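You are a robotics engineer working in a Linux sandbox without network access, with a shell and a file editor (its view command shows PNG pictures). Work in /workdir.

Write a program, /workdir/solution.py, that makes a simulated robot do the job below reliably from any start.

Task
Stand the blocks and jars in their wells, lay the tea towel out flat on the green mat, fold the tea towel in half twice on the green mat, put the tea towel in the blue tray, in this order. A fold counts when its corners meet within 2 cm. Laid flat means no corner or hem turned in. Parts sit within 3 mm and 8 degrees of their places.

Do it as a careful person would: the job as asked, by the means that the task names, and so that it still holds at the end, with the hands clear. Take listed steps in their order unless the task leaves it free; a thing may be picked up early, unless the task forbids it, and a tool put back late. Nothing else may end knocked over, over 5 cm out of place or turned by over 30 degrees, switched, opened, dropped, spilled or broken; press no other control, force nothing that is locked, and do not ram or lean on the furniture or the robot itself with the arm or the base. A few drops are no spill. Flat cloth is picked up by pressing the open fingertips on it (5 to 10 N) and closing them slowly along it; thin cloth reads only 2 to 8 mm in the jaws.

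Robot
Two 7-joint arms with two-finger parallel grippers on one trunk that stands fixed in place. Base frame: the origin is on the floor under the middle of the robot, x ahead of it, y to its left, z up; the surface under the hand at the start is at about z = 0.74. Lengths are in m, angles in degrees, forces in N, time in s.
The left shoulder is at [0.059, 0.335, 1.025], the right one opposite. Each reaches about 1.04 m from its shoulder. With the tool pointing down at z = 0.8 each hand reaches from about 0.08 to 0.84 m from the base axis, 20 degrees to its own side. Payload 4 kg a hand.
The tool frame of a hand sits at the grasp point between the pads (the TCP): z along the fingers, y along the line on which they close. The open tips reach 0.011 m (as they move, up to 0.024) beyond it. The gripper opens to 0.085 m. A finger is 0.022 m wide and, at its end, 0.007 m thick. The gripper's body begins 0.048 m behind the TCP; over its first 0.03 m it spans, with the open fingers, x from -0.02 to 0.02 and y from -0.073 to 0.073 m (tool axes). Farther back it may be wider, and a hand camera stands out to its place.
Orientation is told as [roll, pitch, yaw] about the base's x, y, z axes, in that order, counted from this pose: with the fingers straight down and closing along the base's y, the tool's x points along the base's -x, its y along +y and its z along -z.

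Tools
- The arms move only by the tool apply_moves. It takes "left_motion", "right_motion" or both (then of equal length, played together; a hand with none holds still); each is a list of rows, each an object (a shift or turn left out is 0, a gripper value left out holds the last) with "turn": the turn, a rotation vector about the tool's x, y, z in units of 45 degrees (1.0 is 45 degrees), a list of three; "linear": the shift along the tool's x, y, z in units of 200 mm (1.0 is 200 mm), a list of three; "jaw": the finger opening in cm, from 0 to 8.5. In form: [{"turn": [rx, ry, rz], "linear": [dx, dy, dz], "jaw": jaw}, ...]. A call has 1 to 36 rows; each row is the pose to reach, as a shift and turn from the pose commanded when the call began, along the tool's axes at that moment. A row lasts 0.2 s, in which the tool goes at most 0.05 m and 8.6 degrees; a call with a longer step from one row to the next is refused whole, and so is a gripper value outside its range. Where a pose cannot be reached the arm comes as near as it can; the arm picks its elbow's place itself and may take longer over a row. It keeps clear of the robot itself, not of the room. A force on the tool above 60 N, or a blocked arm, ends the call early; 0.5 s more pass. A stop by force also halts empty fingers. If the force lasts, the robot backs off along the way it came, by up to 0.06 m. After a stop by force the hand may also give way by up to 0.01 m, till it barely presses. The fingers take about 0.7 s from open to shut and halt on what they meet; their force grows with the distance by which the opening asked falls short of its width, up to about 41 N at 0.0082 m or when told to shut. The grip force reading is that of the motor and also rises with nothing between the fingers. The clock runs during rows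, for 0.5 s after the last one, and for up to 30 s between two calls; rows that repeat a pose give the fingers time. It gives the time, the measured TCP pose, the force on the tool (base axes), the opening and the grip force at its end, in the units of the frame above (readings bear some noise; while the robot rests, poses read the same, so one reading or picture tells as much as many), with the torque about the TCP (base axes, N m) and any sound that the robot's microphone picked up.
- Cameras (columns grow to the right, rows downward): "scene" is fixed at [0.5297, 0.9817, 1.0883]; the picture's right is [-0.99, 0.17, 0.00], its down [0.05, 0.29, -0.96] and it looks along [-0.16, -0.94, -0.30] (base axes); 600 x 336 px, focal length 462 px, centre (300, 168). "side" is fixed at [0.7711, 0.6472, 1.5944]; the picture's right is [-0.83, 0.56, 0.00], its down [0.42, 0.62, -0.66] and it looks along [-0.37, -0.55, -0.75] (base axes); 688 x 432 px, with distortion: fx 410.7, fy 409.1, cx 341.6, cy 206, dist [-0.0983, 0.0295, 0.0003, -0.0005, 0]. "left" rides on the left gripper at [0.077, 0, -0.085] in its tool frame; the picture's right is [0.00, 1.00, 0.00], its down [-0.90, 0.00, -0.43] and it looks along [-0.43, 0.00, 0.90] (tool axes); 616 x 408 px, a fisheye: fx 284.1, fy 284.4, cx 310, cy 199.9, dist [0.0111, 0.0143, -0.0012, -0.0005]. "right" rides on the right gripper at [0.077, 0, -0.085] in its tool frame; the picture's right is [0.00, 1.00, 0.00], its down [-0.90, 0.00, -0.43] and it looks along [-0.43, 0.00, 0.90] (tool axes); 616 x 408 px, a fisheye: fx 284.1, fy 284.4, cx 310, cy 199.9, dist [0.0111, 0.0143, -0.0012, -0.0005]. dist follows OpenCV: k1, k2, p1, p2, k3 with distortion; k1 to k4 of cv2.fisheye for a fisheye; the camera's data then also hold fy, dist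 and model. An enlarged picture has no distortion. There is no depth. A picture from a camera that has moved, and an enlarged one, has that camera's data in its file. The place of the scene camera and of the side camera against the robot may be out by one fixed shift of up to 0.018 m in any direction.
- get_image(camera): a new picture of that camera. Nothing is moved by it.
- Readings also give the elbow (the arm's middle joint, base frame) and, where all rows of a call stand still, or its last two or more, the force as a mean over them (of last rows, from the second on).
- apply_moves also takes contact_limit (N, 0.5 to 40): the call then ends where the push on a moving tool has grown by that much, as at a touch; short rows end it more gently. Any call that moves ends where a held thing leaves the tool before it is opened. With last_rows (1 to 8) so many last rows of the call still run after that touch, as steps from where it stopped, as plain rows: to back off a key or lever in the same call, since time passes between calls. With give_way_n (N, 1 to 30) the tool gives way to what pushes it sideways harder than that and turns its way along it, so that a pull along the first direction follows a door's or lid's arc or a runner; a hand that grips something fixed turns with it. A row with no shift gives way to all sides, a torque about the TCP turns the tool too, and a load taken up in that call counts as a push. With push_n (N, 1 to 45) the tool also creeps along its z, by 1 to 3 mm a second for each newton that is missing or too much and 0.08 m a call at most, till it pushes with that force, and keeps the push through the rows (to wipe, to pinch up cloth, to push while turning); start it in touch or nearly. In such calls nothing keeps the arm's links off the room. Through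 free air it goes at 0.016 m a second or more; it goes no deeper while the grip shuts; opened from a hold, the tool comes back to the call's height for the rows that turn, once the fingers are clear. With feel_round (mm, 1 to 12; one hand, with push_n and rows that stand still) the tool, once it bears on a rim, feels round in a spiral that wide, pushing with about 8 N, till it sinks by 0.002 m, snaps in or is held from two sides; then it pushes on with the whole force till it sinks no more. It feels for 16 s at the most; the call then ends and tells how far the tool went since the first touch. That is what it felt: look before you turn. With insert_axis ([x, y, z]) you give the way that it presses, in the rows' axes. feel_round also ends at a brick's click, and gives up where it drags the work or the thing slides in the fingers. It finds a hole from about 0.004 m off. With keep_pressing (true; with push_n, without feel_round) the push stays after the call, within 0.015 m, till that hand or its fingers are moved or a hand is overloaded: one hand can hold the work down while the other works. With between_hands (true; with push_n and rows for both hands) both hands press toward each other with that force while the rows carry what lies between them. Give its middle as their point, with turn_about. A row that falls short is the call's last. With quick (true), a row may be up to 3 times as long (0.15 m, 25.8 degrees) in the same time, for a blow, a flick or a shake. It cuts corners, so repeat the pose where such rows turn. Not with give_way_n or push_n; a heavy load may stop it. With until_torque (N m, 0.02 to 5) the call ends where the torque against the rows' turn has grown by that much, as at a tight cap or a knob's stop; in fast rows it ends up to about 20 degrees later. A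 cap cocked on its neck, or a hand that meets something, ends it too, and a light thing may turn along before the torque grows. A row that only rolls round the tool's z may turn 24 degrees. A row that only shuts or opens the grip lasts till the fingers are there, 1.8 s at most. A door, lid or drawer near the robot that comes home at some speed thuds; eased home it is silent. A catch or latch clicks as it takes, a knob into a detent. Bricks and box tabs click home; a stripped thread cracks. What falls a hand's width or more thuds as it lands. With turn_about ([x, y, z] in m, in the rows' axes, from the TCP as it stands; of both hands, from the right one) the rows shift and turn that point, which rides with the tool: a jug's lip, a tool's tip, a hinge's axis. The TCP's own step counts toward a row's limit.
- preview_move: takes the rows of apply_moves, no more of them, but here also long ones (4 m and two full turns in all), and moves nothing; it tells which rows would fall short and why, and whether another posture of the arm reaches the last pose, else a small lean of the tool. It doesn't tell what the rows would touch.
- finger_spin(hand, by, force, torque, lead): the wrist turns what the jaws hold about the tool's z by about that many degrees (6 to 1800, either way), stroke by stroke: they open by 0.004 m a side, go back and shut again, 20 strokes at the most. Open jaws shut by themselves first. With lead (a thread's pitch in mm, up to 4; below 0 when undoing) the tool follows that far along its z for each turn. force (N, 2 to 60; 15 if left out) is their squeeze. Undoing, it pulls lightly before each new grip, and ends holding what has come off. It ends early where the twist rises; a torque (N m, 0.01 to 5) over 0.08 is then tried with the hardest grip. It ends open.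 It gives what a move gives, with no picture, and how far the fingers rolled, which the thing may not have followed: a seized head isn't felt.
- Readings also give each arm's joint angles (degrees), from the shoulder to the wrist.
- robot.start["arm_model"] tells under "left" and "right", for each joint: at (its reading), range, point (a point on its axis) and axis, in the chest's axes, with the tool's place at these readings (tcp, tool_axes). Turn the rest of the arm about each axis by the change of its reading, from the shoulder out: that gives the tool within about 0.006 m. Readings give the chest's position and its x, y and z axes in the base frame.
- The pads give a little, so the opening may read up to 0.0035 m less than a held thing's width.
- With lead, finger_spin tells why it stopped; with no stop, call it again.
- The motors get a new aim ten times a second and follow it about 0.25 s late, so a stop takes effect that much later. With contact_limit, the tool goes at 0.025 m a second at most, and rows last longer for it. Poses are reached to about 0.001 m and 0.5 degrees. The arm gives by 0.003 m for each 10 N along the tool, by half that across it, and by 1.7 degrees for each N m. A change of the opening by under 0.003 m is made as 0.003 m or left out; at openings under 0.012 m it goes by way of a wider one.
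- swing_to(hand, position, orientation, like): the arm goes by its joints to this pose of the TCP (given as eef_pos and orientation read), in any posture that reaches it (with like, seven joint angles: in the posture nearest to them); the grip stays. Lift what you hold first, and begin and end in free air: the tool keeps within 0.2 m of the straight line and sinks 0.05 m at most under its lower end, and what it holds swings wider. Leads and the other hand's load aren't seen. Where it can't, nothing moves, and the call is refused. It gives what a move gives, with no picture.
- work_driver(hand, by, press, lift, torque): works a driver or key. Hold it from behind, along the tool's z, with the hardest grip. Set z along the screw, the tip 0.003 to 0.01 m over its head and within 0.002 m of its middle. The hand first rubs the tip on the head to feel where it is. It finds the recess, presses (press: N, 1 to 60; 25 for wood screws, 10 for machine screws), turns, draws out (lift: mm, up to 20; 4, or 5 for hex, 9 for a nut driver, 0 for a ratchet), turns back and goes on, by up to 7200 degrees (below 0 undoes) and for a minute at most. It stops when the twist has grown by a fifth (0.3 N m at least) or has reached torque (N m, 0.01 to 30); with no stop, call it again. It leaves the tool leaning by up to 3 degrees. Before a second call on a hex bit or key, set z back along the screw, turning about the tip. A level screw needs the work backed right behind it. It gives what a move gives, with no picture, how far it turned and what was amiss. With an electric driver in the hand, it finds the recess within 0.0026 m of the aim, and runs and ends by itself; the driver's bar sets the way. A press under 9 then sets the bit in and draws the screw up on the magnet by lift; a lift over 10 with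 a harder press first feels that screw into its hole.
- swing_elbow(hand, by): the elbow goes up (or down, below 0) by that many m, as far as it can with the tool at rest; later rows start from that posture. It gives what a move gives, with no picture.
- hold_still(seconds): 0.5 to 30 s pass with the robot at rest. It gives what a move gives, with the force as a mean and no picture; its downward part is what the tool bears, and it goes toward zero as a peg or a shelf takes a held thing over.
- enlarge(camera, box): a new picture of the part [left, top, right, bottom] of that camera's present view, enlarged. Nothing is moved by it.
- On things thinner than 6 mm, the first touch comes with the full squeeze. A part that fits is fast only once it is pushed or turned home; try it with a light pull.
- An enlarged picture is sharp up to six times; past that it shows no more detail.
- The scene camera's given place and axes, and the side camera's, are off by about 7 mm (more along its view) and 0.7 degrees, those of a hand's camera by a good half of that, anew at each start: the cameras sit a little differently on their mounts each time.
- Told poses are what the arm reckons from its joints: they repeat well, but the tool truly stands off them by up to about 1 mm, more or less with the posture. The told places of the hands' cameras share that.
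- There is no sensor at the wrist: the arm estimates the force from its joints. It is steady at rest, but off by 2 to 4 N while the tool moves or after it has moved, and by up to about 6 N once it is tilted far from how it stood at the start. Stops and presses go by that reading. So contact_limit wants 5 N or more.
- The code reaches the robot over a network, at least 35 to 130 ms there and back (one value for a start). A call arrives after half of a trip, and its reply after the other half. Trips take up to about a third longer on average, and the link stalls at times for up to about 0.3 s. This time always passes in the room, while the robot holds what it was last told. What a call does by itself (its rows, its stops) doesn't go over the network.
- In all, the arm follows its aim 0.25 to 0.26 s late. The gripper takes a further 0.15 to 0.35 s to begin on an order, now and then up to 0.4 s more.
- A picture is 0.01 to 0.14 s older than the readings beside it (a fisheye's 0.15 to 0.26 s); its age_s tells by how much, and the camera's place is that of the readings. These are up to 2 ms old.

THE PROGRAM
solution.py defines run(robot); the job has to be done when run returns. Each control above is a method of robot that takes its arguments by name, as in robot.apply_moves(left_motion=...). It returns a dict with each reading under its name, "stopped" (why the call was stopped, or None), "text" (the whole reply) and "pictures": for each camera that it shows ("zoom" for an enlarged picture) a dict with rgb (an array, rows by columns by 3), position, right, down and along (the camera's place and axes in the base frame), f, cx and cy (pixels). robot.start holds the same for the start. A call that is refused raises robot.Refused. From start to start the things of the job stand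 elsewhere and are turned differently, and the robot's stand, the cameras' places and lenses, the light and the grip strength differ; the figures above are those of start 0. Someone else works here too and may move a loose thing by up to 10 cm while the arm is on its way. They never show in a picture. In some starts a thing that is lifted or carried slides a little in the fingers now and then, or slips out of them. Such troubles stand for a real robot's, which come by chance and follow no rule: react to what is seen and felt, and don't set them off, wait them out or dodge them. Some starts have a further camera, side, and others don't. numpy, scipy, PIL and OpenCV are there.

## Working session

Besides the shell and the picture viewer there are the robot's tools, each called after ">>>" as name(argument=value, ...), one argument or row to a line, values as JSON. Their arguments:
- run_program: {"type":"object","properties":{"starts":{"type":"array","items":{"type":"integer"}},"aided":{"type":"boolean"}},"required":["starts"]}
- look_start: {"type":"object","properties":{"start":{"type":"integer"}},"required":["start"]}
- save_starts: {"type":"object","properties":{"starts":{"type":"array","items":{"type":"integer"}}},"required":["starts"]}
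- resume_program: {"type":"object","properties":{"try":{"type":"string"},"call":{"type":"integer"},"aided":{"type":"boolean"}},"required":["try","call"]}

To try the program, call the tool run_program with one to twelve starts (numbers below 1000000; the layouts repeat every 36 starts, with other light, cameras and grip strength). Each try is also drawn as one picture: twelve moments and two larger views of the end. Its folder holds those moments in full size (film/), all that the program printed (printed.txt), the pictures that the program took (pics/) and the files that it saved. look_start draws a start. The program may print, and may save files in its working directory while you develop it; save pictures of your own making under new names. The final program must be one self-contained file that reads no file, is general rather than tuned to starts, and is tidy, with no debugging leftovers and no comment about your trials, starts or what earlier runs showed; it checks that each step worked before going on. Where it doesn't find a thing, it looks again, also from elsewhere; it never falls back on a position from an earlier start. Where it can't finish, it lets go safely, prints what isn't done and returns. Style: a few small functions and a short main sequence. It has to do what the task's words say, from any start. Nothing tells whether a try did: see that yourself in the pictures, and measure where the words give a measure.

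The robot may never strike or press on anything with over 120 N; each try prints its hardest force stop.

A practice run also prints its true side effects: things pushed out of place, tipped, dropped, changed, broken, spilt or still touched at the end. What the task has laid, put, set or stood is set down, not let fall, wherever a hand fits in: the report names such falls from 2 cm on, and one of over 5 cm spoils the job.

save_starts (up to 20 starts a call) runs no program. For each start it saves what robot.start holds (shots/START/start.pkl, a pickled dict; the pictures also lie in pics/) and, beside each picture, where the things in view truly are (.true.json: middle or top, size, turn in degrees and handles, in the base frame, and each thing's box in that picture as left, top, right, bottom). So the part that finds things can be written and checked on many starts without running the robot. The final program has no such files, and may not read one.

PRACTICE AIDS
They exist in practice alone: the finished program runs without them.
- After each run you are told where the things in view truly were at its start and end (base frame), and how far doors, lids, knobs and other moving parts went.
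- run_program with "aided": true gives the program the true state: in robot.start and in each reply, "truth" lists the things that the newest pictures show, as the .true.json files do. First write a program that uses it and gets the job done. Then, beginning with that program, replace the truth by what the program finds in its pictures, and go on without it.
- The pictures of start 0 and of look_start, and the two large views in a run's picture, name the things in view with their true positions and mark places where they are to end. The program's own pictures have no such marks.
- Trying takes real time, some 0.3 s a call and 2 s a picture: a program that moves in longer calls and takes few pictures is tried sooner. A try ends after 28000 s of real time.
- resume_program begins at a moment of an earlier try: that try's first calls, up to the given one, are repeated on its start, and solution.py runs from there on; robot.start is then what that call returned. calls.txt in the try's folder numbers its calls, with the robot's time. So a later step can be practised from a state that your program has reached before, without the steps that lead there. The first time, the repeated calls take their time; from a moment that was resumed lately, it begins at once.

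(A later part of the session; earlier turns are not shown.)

>>> run_program(
  starts=[278,281,274,253,261,284,287,292,283,285,262,273],
  aided=true,
)

```text
start 278: the program ran to its end; ended at 1224 s after 539 calls; force stops 0; side effects: none; picture: runs/044_start278/film.png
truly, at the start (base frame, m): round printing block middle [0.524, 0.454, 0.769], turned -62.0 degrees; square printing block middle [0.396, 0.605, 0.769], turned -177.0 degrees; oblong printing block middle [0.381, 0.454, 0.767], turned -59.0 degrees; three-sided printing block middle [0.457, 0.456, 0.769], turned -119.0 degrees; six-sided printing block middle [0.513, 0.607, 0.769], turned -78.0 degrees; ink jar middle [0.468, 0.545, 0.77], turned -90.0 degrees; ink jar middle [0.352, 0.519, 0.752], turned 86.0 degrees; tea towel middle [0.62, 0.198, 0.761], its own corners [[0.67, 0.061, 0.741], [0.679, 0.222, 0.741], [0.539, 0.269, 0.741], [0.627, 0.149, 0.796]], 23% lying open; green mat top [0.553, 0.17, 0.74], turned -90.0 degrees; linen tray top [0.484, -0.229, 0.744], turned -86.0 degrees; printing set board middle [0.563, 0.545, 0.748], turned -90.0 degrees; printing block holder middle [0.648, 0.545, 0.758], turned -90.0 degrees; blue tray middle [0.484, -0.229, 0.755], turned -86.0 degrees
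truly, at the end (base frame, m): round printing block middle [0.6, 0.597, 0.775], turned -57.0 degrees; square printing block middle [0.599, 0.545, 0.775], turned 180.0 degrees; oblong printing block middle [0.605, 0.492, 0.775], turned -90.0 degrees; three-sided printing block middle [0.65, 0.59, 0.775], turned -90.0 degrees; six-sided printing block middle [0.65, 0.536, 0.775], turned -90.0 degrees; ink jar middle [0.698, 0.575, 0.776], turned -110.0 degrees; ink jar middle [0.698, 0.51, 0.776], turned -67.0 degrees; tea towel middle [0.478, -0.236, 0.749], its own corners [[0.537, -0.124, 0.745], [0.539, -0.11, 0.745], [0.533, -0.118, 0.745], [0.567, -0.15, 0.745]], 27% lying open; green mat top [0.553, 0.17, 0.74], turned -90.0 degrees; linen tray top [0.484, -0.229, 0.744], turned -86.0 degrees; printing set board middle [0.563, 0.545, 0.748], turned -90.0 degrees; blue tray middle [0.484, -0.229, 0.755], turned -86.0 degrees; printing block holder middle [0.647, 0.545, 0.758], turned -90.0 degrees; purple t-shirt middle [0.56, -0.73, 0.762], its own corners (two of the hem, then the upper outer ends) [[0.51, -0.753, 0.743], [0.564, -0.724, 0.742], [0.593, -0.792, 0.741], [0.516, -0.615, 0.741]], the middle of its top edge [0.605, -0.695, 0.742], 22% lying open
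Trying again: the left hand has no cloth.
Trying again: the left hand has no cloth.

start 281: the program ran to its end; ended at 880 s after 388 calls; force stops 0; side effects: st jar0 on the floor; picture: runs/044_start281/film.png
truly, at the start (base frame, m): round printing block middle [0.518, 0.435, 0.769], turned -90.0 degrees; square printing block middle [0.376, 0.544, 0.765], turned -20.0 degrees; oblong printing block middle [0.513, 0.543, 0.769], turned 30.0 degrees; three-sided printing block middle [0.425, 0.404, 0.769], turned -152.0 degrees; six-sided printing block middle [0.459, 0.547, 0.769], turned 63.0 degrees; ink jar middle [0.43, 0.626, 0.752], turned -1.0 degrees; ink jar middle [0.415, 0.495, 0.77], turned -90.0 degrees; tea towel middle [0.61, 0.122, 0.761], its own corners [[0.632, -0.011, 0.741], [0.678, 0.135, 0.741], [0.537, 0.196, 0.741], [0.602, 0.039, 0.784]], 25% lying open; green mat top [0.553, 0.12, 0.74], turned -90.0 degrees; linen tray top [0.479, -0.332, 0.744], turned -90.0 degrees; printing set board middle [0.563, 0.495, 0.748], turned -90.0 degrees; printing block holder middle [0.648, 0.495, 0.758], turned -90.0 degrees
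truly, at the end (base frame, m): round printing block middle [0.6, 0.547, 0.775], turned -79.0 degrees; square printing block middle [0.601, 0.495, 0.775], turned -89.0 degrees; oblong printing block middle [0.606, 0.444, 0.775], turned 90.0 degrees; three-sided printing block middle [0.651, 0.54, 0.775], turned -90.0 degrees; six-sided printing block middle [0.65, 0.488, 0.775], turned 31.0 degrees; ink jar middle [0.543, 1.558, 0.012], turned 177.0 degrees; ink jar middle [0.699, 0.526, 0.776], turned -93.0 degrees; tea towel middle [0.478, -0.32, 0.749], its own corners [[0.554, -0.207, 0.745], [0.499, -0.203, 0.746], [0.575, -0.224, 0.746], [0.573, -0.224, 0.745]], 27% lying open; green mat top [0.553, 0.12, 0.74], turned -90.0 degrees; linen tray top [0.479, -0.332, 0.744], turned -90.0 degrees; printing set board middle [0.563, 0.495, 0.748], turned -90.0 degrees; printing block holder middle [0.648, 0.495, 0.758], turned -90.0 degrees; blue tray middle [0.479, -0.332, 0.755], turned -90.0 degrees
Trying again: the arm did not arrive (stopped in row 11 (left hand): the held thing left the tool; the commanded pose is now the measured one).

start 274: the program ran to its end; ended at 776 s after 332 calls; force stops 0; side effects: none; picture: runs/044_start274/film.png
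truly, at the start (base frame, m): round printing block middle [0.568, 0.335, 0.769], turned -90.0 degrees; square printing block middle [0.516, 0.38, 0.769], turned -60.0 degrees; oblong printing block middle [0.573, 0.395, 0.769], turned -82.0 degrees; three-sided printing block middle [0.449, 0.316, 0.769], turned 36.0 degrees; six-sided printing block middle [0.584, 0.504, 0.765], turned -136.0 degrees; ink jar middle [0.572, 0.436, 0.77], turned 118.0 degrees; ink jar middle [0.465, 0.395, 0.77], turned -90.0 degrees; tea towel middle [0.67, 0.123, 0.76], its own corners [[0.652, -0.009, 0.741], [0.728, 0.104, 0.742], [0.623, 0.228, 0.741], [0.599, 0.097, 0.741]], 24% lying open; green mat top [0.603, 0.02, 0.74], turned -90.0 degrees; linen tray top [0.535, -0.434, 0.744], turned -86.0 degrees; printing set board middle [0.613, 0.395, 0.748], turned -90.0 degrees; printing block holder middle [0.698, 0.395, 0.758], turned -90.0 degrees
truly, at the end (base frame, m): round printing block middle [0.651, 0.447, 0.775], turned -79.0 degrees; square printing block middle [0.651, 0.394, 0.775], turned -90.0 degrees; oblong printing block middle [0.657, 0.344, 0.775], turned -90.0 degrees; three-sided printing block middle [0.693, 0.444, 0.775], turned 30.0 degrees; six-sided printing block middle [0.701, 0.387, 0.775], turned -150.0 degrees; ink jar middle [0.749, 0.425, 0.776], turned 104.0 degrees; ink jar middle [0.749, 0.359, 0.776], turned -90.0 degrees; tea towel middle [0.614, 0.023, 0.742], its own corners [[0.447, -0.176, 0.741], [0.469, 0.235, 0.741], [0.784, 0.218, 0.741], [0.747, -0.171, 0.741]], 90% lying open; green mat top [0.603, 0.02, 0.74], turned -90.0 degrees; linen tray top [0.535, -0.434, 0.744], turned -86.0 degrees; blue tray middle [0.535,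 -0.434, 0.755], turned -86.0 degrees; printing block holder middle [0.699, 0.395, 0.758], turned -90.0 degrees; printing set board middle [0.613, 0.395, 0.748], turned -90.0 degrees

start 253: the program ran to its end; ended at 971 s after 453 calls; force stops 0; side effects: none; picture: runs/044_start253/film.png
truly, at the start (base frame, m): round printing block middle [0.368, 0.435, 0.769], turned -90.0 degrees; square printing block middle [0.224, 0.579, 0.764], turned 111.0 degrees; oblong printing block middle [0.315, 0.454, 0.769], turned -106.0 degrees; three-sided printing block middle [0.251, 0.422, 0.769], turned 173.0 degrees; six-sided printing block middle [0.335, 0.606, 0.764], turned -56.0 degrees; ink jar middle [0.349, 0.543, 0.77], turned -133.0 degrees; ink jar middle [0.272, 0.51, 0.77], turned 5.0 degrees; tea towel middle [0.428, 0.127, 0.759], its own corners [[0.486, -0.002, 0.741], [0.491, 0.15, 0.742], [0.338, 0.188, 0.741], [0.368, 0.06, 0.745]], 25% lying open; green mat top [0.403, 0.12, 0.74], turned -90.0 degrees; linen tray top [0.331, -0.222, 0.744], turned -93.0 degrees; printing block holder middle [0.498, 0.495, 0.758], turned -90.0 degrees; printing set board middle [0.413, 0.495, 0.748], turned -90.0 degrees; blue tray middle [0.331, -0.222, 0.755], turned -93.0 degrees
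truly, at the end (base frame, m): round printing block middle [0.45, 0.547, 0.775], turned -80.0 degrees; square printing block middle [0.45, 0.495, 0.775], turned 1.0 degrees; oblong printing block middle [0.456, 0.443, 0.775], turned -90.0 degrees; three-sided printing block middle [0.492, 0.535, 0.775], turned 149.0 degrees; six-sided printing block middle [0.499, 0.488, 0.775], turned -90.0 degrees; ink jar middle [0.547, 0.525, 0.776], turned -161.0 degrees; ink jar middle [0.549, 0.461, 0.776], turned 7.0 degrees; tea towel middle [0.493, 0.057, 0.747], its own corners [[0.574, 0.183, 0.741], [0.517, 0.143, 0.744], [0.578, 0.124, 0.741], [0.562, 0.189, 0.741]], 27% lying open; green mat top [0.403, 0.12, 0.74], turned -90.0 degrees; linen tray top [0.331, -0.222, 0.744], turned -93.0 degrees; printing block holder middle [0.498, 0.496, 0.758], turned -90.0 degrees; printing set board middle [0.413, 0.495, 0.748], turned -90.0 degrees; blue tray middle [0.331, -0.222, 0.755], turned -93.0 degrees; purple t-shirt middle [0.41, -0.78, 0.762], its own corners (two of the hem, then the upper outer ends) [[0.359, -0.803, 0.743], [0.414, -0.774, 0.742], [0.442, -0.842, 0.741], [0.366, -0.665, 0.741]], the middle of its top edge [0.455, -0.745, 0.742], 22% lying open
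Trying again: the ink jar has moved.
Trying again: the three-sided block does not go into its well.

start 261: the program ran to its end; ended at 796 s after 368 calls; force stops 0; side effects: none; picture: runs/044_start261/film.png
truly, at the start (base frame, m): round printing block middle [0.367, 0.415, 0.769], turned -134.0 degrees; square printing block middle [0.257, 0.543, 0.769], turned 34.0 degrees; oblong printing block middle [0.373, 0.495, 0.769], turned -82.0 degrees; three-sided printing block middle [0.246, 0.429, 0.769], turned -151.0 degrees; six-sided printing block middle [0.368, 0.584, 0.769], turned -163.0 degrees; ink jar middle [0.318, 0.495, 0.77], turned -90.0 degrees; ink jar middle [0.309, 0.589, 0.77], turned -3.0 degrees; tea towel middle [0.448, 0.142, 0.758], its own corners [[0.452, -0.008, 0.741], [0.509, 0.158, 0.741], [0.403, 0.249, 0.741], [0.387, 0.127, 0.743]], 27% lying open; green mat top [0.403, 0.12, 0.74], turned -90.0 degrees; linen tray top [0.344, -0.227, 0.744], turned -91.0 degrees; printing block holder middle [0.498, 0.495, 0.758], turned -90.0 degrees; printing set board middle [0.413, 0.495, 0.748], turned -90.0 degrees; blue tray middle [0.344, -0.227, 0.755], turned -91.0 degrees
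truly, at the end (base frame, m): round printing block middle [0.45, 0.546, 0.775], turned -124.0 degrees; square printing block middle [0.45, 0.495, 0.775], turned -1.0 degrees; oblong printing block middle [0.455, 0.443, 0.775], turned -91.0 degrees; three-sided printing block middle [0.492, 0.534, 0.775], turned 149.0 degrees; six-sided printing block middle [0.5, 0.486, 0.775], turned 155.0 degrees; ink jar middle [0.549, 0.46, 0.776], turned -100.0 degrees; ink jar middle [0.548, 0.524, 0.776], turned -22.0 degrees; tea towel middle [0.346, -0.256, 0.755], its own corners [[0.382, -0.225, 0.745], [0.375, -0.123, 0.745], [0.43, -0.139, 0.745], [0.389, -0.235, 0.745]], 26% lying open; green mat top [0.403, 0.12, 0.74], turned -90.0 degrees; linen tray top [0.345, -0.234, 0.744], turned -90.0 degrees; printing block holder middle [0.498, 0.495, 0.758], turned -90.0 degrees; printing set board middle [0.413, 0.495, 0.748], turned -90.0 degrees; blue tray middle [0.345, -0.234, 0.755], turned -90.0 degrees

start 284: the program ran to its end; ended at 812 s after 356 calls; force stops 0; side effects: none; picture: runs/044_start284/film.png
truly, at the start (base frame, m): round printing block middle [0.468, 0.435, 0.769], turned -90.0 degrees; square printing block middle [0.341, 0.568, 0.769], turned 105.0 degrees; oblong printing block middle [0.42, 0.576, 0.769], turned -180.0 degrees; three-sided printing block middle [0.405, 0.429, 0.769], turned -29.0 degrees; six-sided printing block middle [0.463, 0.557, 0.769], turned -78.0 degrees; ink jar middle [0.45, 0.495, 0.77], turned 154.0 degrees; ink jar middle [0.316, 0.496, 0.752], turned 93.0 degrees; tea towel middle [0.513, 0.132, 0.759], its own corners [[0.535, -0.007, 0.741], [0.578, 0.121, 0.741],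 [0.445, 0.214, 0.741], [0.431, 0.088, 0.743]], 27% lying open; green mat top [0.503, 0.12, 0.74], turned -90.0 degrees; linen tray top [0.439, -0.227, 0.744], turned -87.0 degrees; printing set board middle [0.513, 0.495, 0.748], turned -90.0 degrees; printing block holder middle [0.598, 0.495, 0.758], turned -90.0 degrees; blue tray middle [0.439, -0.227, 0.755], turned -87.0 degrees
truly, at the end (base frame, m): round printing block middle [0.549, 0.548, 0.775], turned -80.0 degrees; square printing block middle [0.55, 0.496, 0.775], turned 90.0 degrees; oblong printing block middle [0.555, 0.444, 0.775], turned 90.0 degrees; three-sided printing block middle [0.592, 0.546, 0.775], turned 30.0 degrees; six-sided printing block middle [0.599, 0.488, 0.775], turned -90.0 degrees; ink jar middle [0.647, 0.526, 0.776], turned 141.0 degrees; ink jar middle [0.649, 0.461, 0.776], turned -29.0 degrees; tea towel middle [0.517, 0.027, 0.749], its own corners [[0.484, -0.066, 0.754], [0.592, 0.145, 0.746], [0.586, 0.156, 0.741], [0.641, 0.089, 0.741]], 30% lying open; green mat top [0.503, 0.12, 0.74], turned -90.0 degrees; linen tray top [0.439, -0.227, 0.744], turned -87.0 degrees; printing set board middle [0.513, 0.495, 0.748], turned -90.0 degrees; printing block holder middle [0.598, 0.496, 0.758], turned -90.0 degrees; blue tray middle [0.439, -0.227, 0.755], turned -87.0 degrees; purple t-shirt middle [0.51, -0.78, 0.762], its own corners (two of the hem, then the upper outer ends) [[0.459, -0.803, 0.743], [0.514, -0.774, 0.742], [0.542, -0.842, 0.741], [0.466, -0.665, 0.741]], the middle of its top edge [0.555, -0.745, 0.742], 22% lying open

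start 287: the program ran to its end; ended at 1001 s after 445 calls; force stops 0; side effects: none; picture: runs/044_start287/film.png
truly, at the start (base frame, m): round printing block middle [0.368, 0.385, 0.769], turned -90.0 degrees; square printing block middle [0.254, 0.523, 0.769], turned 44.0 degrees; oblong printing block middle [0.373, 0.445, 0.769], turned -82.0 degrees; three-sided printing block middle [0.26, 0.367, 0.769], turned -54.0 degrees; six-sided printing block middle [0.346, 0.531, 0.769], turned -37.0 degrees; ink jar middle [0.318, 0.445, 0.77], turned -90.0 degrees; ink jar middle [0.265, 0.445, 0.77], turned -90.0 degrees; tea towel middle [0.393, 0.086, 0.759], its own corners [[0.43, -0.038, 0.741], [0.459, 0.115, 0.741], [0.321, 0.17, 0.741], [0.36, -0.006, 0.744]], 27% lying open; green mat top [0.403, 0.07, 0.74], turned -90.0 degrees; linen tray top [0.337, -0.287, 0.744], turned -92.0 degrees; printing block holder middle [0.498, 0.445, 0.758], turned -90.0 degrees; printing set board middle [0.413, 0.445, 0.748], turned -90.0 degrees; blue tray middle [0.337, -0.287, 0.755], turned -92.0 degrees
truly, at the end (base frame, m): round printing block middle [0.45, 0.497, 0.775], turned -80.0 degrees; square printing block middle [0.45, 0.445, 0.775], turned -2.0 degrees; oblong printing block middle [0.456, 0.393, 0.775], turned -89.0 degrees; three-sided printing block middle [0.502, 0.49, 0.78], turned -96.0 degrees; six-sided printing block middle [0.5, 0.437, 0.775], turned -30.0 degrees; ink jar middle [0.549, 0.41, 0.776], turned -105.0 degrees; ink jar middle [0.549, 0.475, 0.776], turned -113.0 degrees; tea towel middle [0.332, -0.285, 0.748], its own corners [[0.42, -0.185, 0.747], [0.401, -0.18, 0.752], [0.407,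 -0.176, 0.745], [0.417, -0.187, 0.745]], 27% lying open; green mat top [0.403, 0.07, 0.74], turned -90.0 degrees; linen tray top [0.337, -0.287, 0.744], turned -92.0 degrees; printing block holder middle [0.498, 0.445, 0.758], turned -90.0 degrees; printing set board middle [0.413, 0.445, 0.748], turned -90.0 degrees; blue tray middle [0.337, -0.287, 0.755], turned -92.0 degrees
Trying again: the arm did not arrive (stopped in row 8 (left hand): the held thing left the tool; the commanded pose is now the measured one).
Trying again: a part is not where it was seen.
Trying again: a part is not where it was seen.

start 292: the program ran to its end; ended at 1072 s after 492 calls; force stops 0; side effects: none; picture: runs/044_start292/film.png
truly, at the start (base frame, m): round printing block middle [0.394, 0.331, 0.769], turned -90.0 degrees; square printing block middle [0.242, 0.48, 0.769], turned -112.0 degrees; oblong printing block middle [0.373, 0.395, 0.769], turned -82.0 degrees; three-sided printing block middle [0.273, 0.334, 0.769], turned -85.0 degrees; six-sided printing block middle [0.386, 0.456, 0.769], turned -8.0 degrees; ink jar middle [0.348, 0.268, 0.752], turned -177.0 degrees; ink jar middle [0.324, 0.442, 0.77], turned 127.0 degrees; tea towel middle [0.469, 0.083, 0.76], its own corners [[0.474, -0.05, 0.741], [0.528, 0.093, 0.742], [0.4, 0.171, 0.741], [0.475, 0.005, 0.781]], 23% lying open; green mat top [0.403, 0.02, 0.74], turned -90.0 degrees; linen tray top [0.345, -0.342, 0.744], turned -94.0 degrees; printing block holder middle [0.498, 0.395, 0.758], turned -90.0 degrees; printing set board middle [0.413, 0.395, 0.748], turned -90.0 degrees; blue tray middle [0.345, -0.342, 0.755], turned -94.0 degrees
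truly, at the end (base frame, m): round printing block middle [0.45, 0.446, 0.775], turned -57.0 degrees; square printing block middle [0.451, 0.394, 0.775], turned 180.0 degrees; oblong printing block middle [0.457, 0.342, 0.775], turned -90.0 degrees; three-sided printing block middle [0.501, 0.44, 0.775], turned -90.0 degrees; six-sided printing block middle [0.501, 0.387, 0.775], turned -31.0 degrees; ink jar middle [0.549, 0.359, 0.776], turned -90.0 degrees; ink jar middle [0.549, 0.424, 0.776], turned 121.0 degrees; tea towel middle [0.416, 0.053, 0.741], its own corners [[0.568, -0.179, 0.744], [0.571, 0.273, 0.75], [0.26, 0.281, 0.744], [0.253, -0.17, 0.741]], 100% lying open; green mat top [0.403, 0.02, 0.74], turned -90.0 degrees; linen tray top [0.346, -0.345, 0.744], turned -93.0 degrees; blue tray middle [0.346, -0.345, 0.755], turned -93.0 degrees; printing block holder middle [0.499, 0.394, 0.758], turned -90.0 degrees; printing set board middle [0.413, 0.395, 0.748], turned -90.0 degrees

start 283: the program ran to its end; ended at 1383 s after 628 calls; force stops 0; side effects: none; picture: runs/044_start283/film.png
truly, at the start (base frame, m): round printing block middle [0.479, 0.285, 0.764], turned -117.0 degrees; square printing block middle [0.408, 0.48, 0.769], turned 104.0 degrees; oblong printing block middle [0.34, 0.289, 0.766], turned 0.0 degrees; three-sided printing block middle [0.359, 0.418, 0.769], turned 88.0 degrees; six-sided printing block middle [0.462, 0.35, 0.769], turned -180.0 degrees; ink jar middle [0.497, 0.488, 0.77], turned -93.0 degrees; ink jar middle [0.484, 0.445, 0.77], turned -108.0 degrees; tea towel middle [0.475, 0.081, 0.759], its own corners [[0.497, -0.048, 0.741], [0.532, 0.113, 0.741], [0.402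, 0.175, 0.741], [0.437, 0.01, 0.742]], 26% lying open; green mat top [0.503, 0.02, 0.74], turned -90.0 degrees; linen tray top [0.433, -0.408, 0.744], turned -87.0 degrees; printing set board middle [0.513, 0.395, 0.748], turned -90.0 degrees; printing block holder middle [0.598, 0.395, 0.758], turned -90.0 degrees
truly, at the end (base frame, m): round printing block middle [0.549, 0.446, 0.775], turned -52.0 degrees; square printing block middle [0.55, 0.394, 0.775], turned 91.0 degrees; oblong printing block middle [0.556, 0.342, 0.775], turned 90.0 degrees; three-sided printing block middle [0.591, 0.444, 0.775], turned 31.0 degrees; six-sided printing block middle [0.599, 0.386, 0.775], turned -149.0 degrees; ink jar middle [0.648, 0.424, 0.776], turned 169.0 degrees; ink jar middle [0.649, 0.36, 0.776], turned -118.0 degrees; tea towel middle [0.437, -0.433, 0.757], its own corners [[0.523, -0.397, 0.745], [0.483, -0.302, 0.75], [0.475, -0.298, 0.745], [0.498, -0.383, 0.745]], 26% lying open; green mat top [0.503, 0.02, 0.74], turned -90.0 degrees; linen tray top [0.433, -0.408, 0.744], turned -87.0 degrees; blue tray middle [0.433, -0.408, 0.755], turned -87.0 degrees; printing set board middle [0.513, 0.395, 0.748], turned -90.0 degrees; printing block holder middle [0.598, 0.395, 0.758], turned -90.0 degrees
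Trying again: the arm did not arrive (stopped in row 2 (left hand): the held thing left the tool; the commanded pose is now the measured one).
Trying again: the oblong block does not go into its well.
Trying again: a part is not where it was seen.

start 285: the program ran to its end; ended at 814 s after 362 calls; force stops 0; side effects: none; picture: runs/044_start285/film.png
truly, at the start (base frame, m): round printing block middle [0.483, 0.288, 0.765], turned 69.0 degrees; square printing block middle [0.385, 0.481, 0.769], turned -114.0 degrees; oblong printing block middle [0.473, 0.395, 0.769], turned -82.0 degrees; three-sided printing block middle [0.377, 0.308, 0.769], turned -167.0 degrees; six-sided printing block middle [0.463, 0.457, 0.769], turned -78.0 degrees; ink jar middle [0.418, 0.395, 0.77], turned -90.0 degrees; ink jar middle [0.365, 0.395, 0.77], turned -90.0 degrees; tea towel middle [0.469, 0.108, 0.762], its own corners [[0.491, -0.037, 0.741], [0.529, 0.124, 0.741], [0.395, 0.206, 0.741], [0.418, 0.057, 0.742]], 22% lying open; green mat top [0.503, 0.02, 0.74], turned -90.0 degrees; linen tray top [0.423, -0.389, 0.744], turned -91.0 degrees; printing set board middle [0.513, 0.395, 0.748], turned -90.0 degrees; printing block holder middle [0.598, 0.395, 0.758], turned -90.0 degrees
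truly, at the end (base frame, m): round printing block middle [0.55, 0.447, 0.775], turned 101.0 degrees; square printing block middle [0.551, 0.395, 0.775], turned -90.0 degrees; oblong printing block middle [0.557, 0.343, 0.775], turned -91.0 degrees; three-sided printing block middle [0.593, 0.434, 0.775], turned 150.0 degrees; six-sided printing block middle [0.601, 0.387, 0.775], turned -91.0 degrees; ink jar middle [0.649, 0.425, 0.776], turned -80.0 degrees; ink jar middle [0.648, 0.359, 0.776], turned -109.0 degrees; tea towel middle [0.515, -0.027, 0.752], its own corners [[0.578, 0.066, 0.747], [0.588, 0.043, 0.743], [0.546, 0.097, 0.742], [0.593, 0.076, 0.741]], 23% lying open; green mat top [0.503, 0.02, 0.74], turned -90.0 degrees; linen tray top [0.423, -0.389, 0.744], turned -91.0 degrees; blue tray middle [0.423, -0.389, 0.755], turned -91.0 degrees; printing set board middle [0.513, 0.395, 0.748], turned -90.0 degrees; printing block holder middle [0.599, 0.395, 0.758], turned -90.0 degrees

start 262: the program ran to its end; ended at 1004 s after 456 calls; force stops 0; side effects: none; picture: runs/044_start262/film.png
truly, at the start (base frame, m): round printing block middle [0.496, 0.375, 0.769], turned -91.0 degrees; square printing block middle [0.391, 0.532, 0.769], turned -111.0 degrees; oblong printing block middle [0.523, 0.445, 0.769], turned -82.0 degrees; three-sided printing block middle [0.44, 0.389, 0.769], turned 54.0 degrees; six-sided printing block middle [0.482, 0.554, 0.765], turned -87.0 degrees; ink jar middle [0.545, 0.507, 0.77], turned 98.0 degrees; ink jar middle [0.395, 0.442, 0.77], turned -15.0 degrees; tea towel middle [0.529, 0.127, 0.761], its own corners [[0.584, -0.001, 0.741], [0.591, 0.135, 0.742],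 [0.438, 0.196, 0.741], [0.463, 0.069, 0.741]], 25% lying open; green mat top [0.553, 0.07, 0.74], turned -90.0 degrees; linen tray top [0.491, -0.356, 0.744], turned -94.0 degrees; printing set board middle [0.563, 0.445, 0.748], turned -90.0 degrees; printing block holder middle [0.648, 0.445, 0.758], turned -90.0 degrees
truly, at the end (base frame, m): round printing block middle [0.601, 0.497, 0.775], turned -79.0 degrees; square printing block middle [0.6, 0.445, 0.775], turned -89.0 degrees; oblong printing block middle [0.607, 0.394, 0.775], turned -90.0 degrees; three-sided printing block middle [0.643, 0.495, 0.775], turned 31.0 degrees; six-sided printing block middle [0.65, 0.437, 0.775], turned -91.0 degrees; ink jar middle [0.699, 0.41, 0.776], turned 96.0 degrees; ink jar middle [0.698, 0.475, 0.776], turned -14.0 degrees; tea towel middle [0.494, -0.38, 0.756], its own corners [[0.584, -0.358, 0.745], [0.547, -0.269, 0.745], [0.524, -0.235, 0.749], [0.562, -0.341, 0.746]], 27% lying open; green mat top [0.553, 0.07, 0.74], turned -90.0 degrees; linen tray top [0.491, -0.356, 0.744], turned -94.0 degrees; blue tray middle [0.491, -0.356, 0.755], turned -94.0 degrees; printing set board middle [0.563, 0.445, 0.748], turned -90.0 degrees; printing block holder middle [0.648, 0.445, 0.758], turned -90.0 degrees
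Trying again: the round block does not go into its well.

start 273: the program ran to its end; ended at 819 s after 348 calls; force stops 0; side effects: none; picture: runs/044_start273/film.png
truly, at the start (base frame, m): round printing block middle [0.568, 0.485, 0.769], turned -90.0 degrees; square printing block middle [0.512, 0.585, 0.769], turned 87.0 degrees; oblong printing block middle [0.573, 0.545, 0.769], turned -82.0 degrees; three-sided printing block middle [0.461, 0.44, 0.767], turned -54.0 degrees; six-sided printing block middle [0.575, 0.593, 0.769], turned 27.0 degrees; ink jar middle [0.495, 0.661, 0.752], turned -2.0 degrees; ink jar middle [0.45, 0.551, 0.77], turned 56.0 degrees; tea towel middle [0.679, 0.187, 0.76], its own corners [[0.734, 0.057, 0.741], [0.743, 0.19, 0.742], [0.584, 0.252, 0.741], [0.664, 0.104, 0.785]], 23% lying open; green mat top [0.603, 0.17, 0.74], turned -90.0 degrees; linen tray top [0.533, -0.201, 0.744], turned -90.0 degrees; printing set board middle [0.613, 0.545, 0.748], turned -90.0 degrees; printing block holder middle [0.698, 0.545, 0.758], turned -90.0 degrees; blue tray middle [0.533, -0.201, 0.755], turned -90.0 degrees
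truly, at the end (base frame, m): round printing block middle [0.651, 0.597, 0.775], turned -78.0 degrees; square printing block middle [0.65, 0.545, 0.775], turned 90.0 degrees; oblong printing block middle [0.656, 0.494, 0.775], turned -90.0 degrees; three-sided printing block middle [0.701, 0.591, 0.775], turned -90.0 degrees; six-sided printing block middle [0.7, 0.537, 0.775], turned 30.0 degrees; ink jar middle [0.749, 0.51, 0.776], turned -58.0 degrees; ink jar middle [0.749, 0.576, 0.776], turned 54.0 degrees; tea towel middle [0.679, 0.187, 0.76], its own corners [[0.734, 0.057, 0.741], [0.743, 0.19, 0.742], [0.584, 0.252, 0.741], [0.664, 0.104, 0.785]], 23% lying open; green mat top [0.603, 0.17, 0.74], turned -90.0 degrees; linen tray top [0.533, -0.201, 0.744], turned -90.0 degrees; printing set board middle [0.613, 0.545, 0.748], turned -90.0 degrees; blue tray middle [0.533, -0.201, 0.755], turned -90.0 degrees; printing block holder middle [0.698, 0.545, 0.758], turned -90.0 degrees; purple t-shirt middle [0.61, -0.73, 0.762], its own corners (two of the hem, then the upper outer ends) [[0.559, -0.753, 0.743], [0.614, -0.724, 0.742], [0.642, -0.792, 0.741], [0.566, -0.615, 0.741]], the middle of its top edge [0.655, -0.695, 0.742], 22% lying open
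Trying again: the arm did not arrive (fell short).
Trying again: the arm did not arrive (fell short).
Trying again: the arm did not arrive (fell short).
Trying again: the arm did not arrive (fell short).
Trying again: the arm did not arrive (fell short).
Trying again: the arm did not arrive (fell short).
Trying again: the arm did not arrive (fell short).
Trying again: the arm did not arrive (fell short).
Trying again: the arm did not arrive (fell short).
Trying again: the arm did not arrive (fell short).
```

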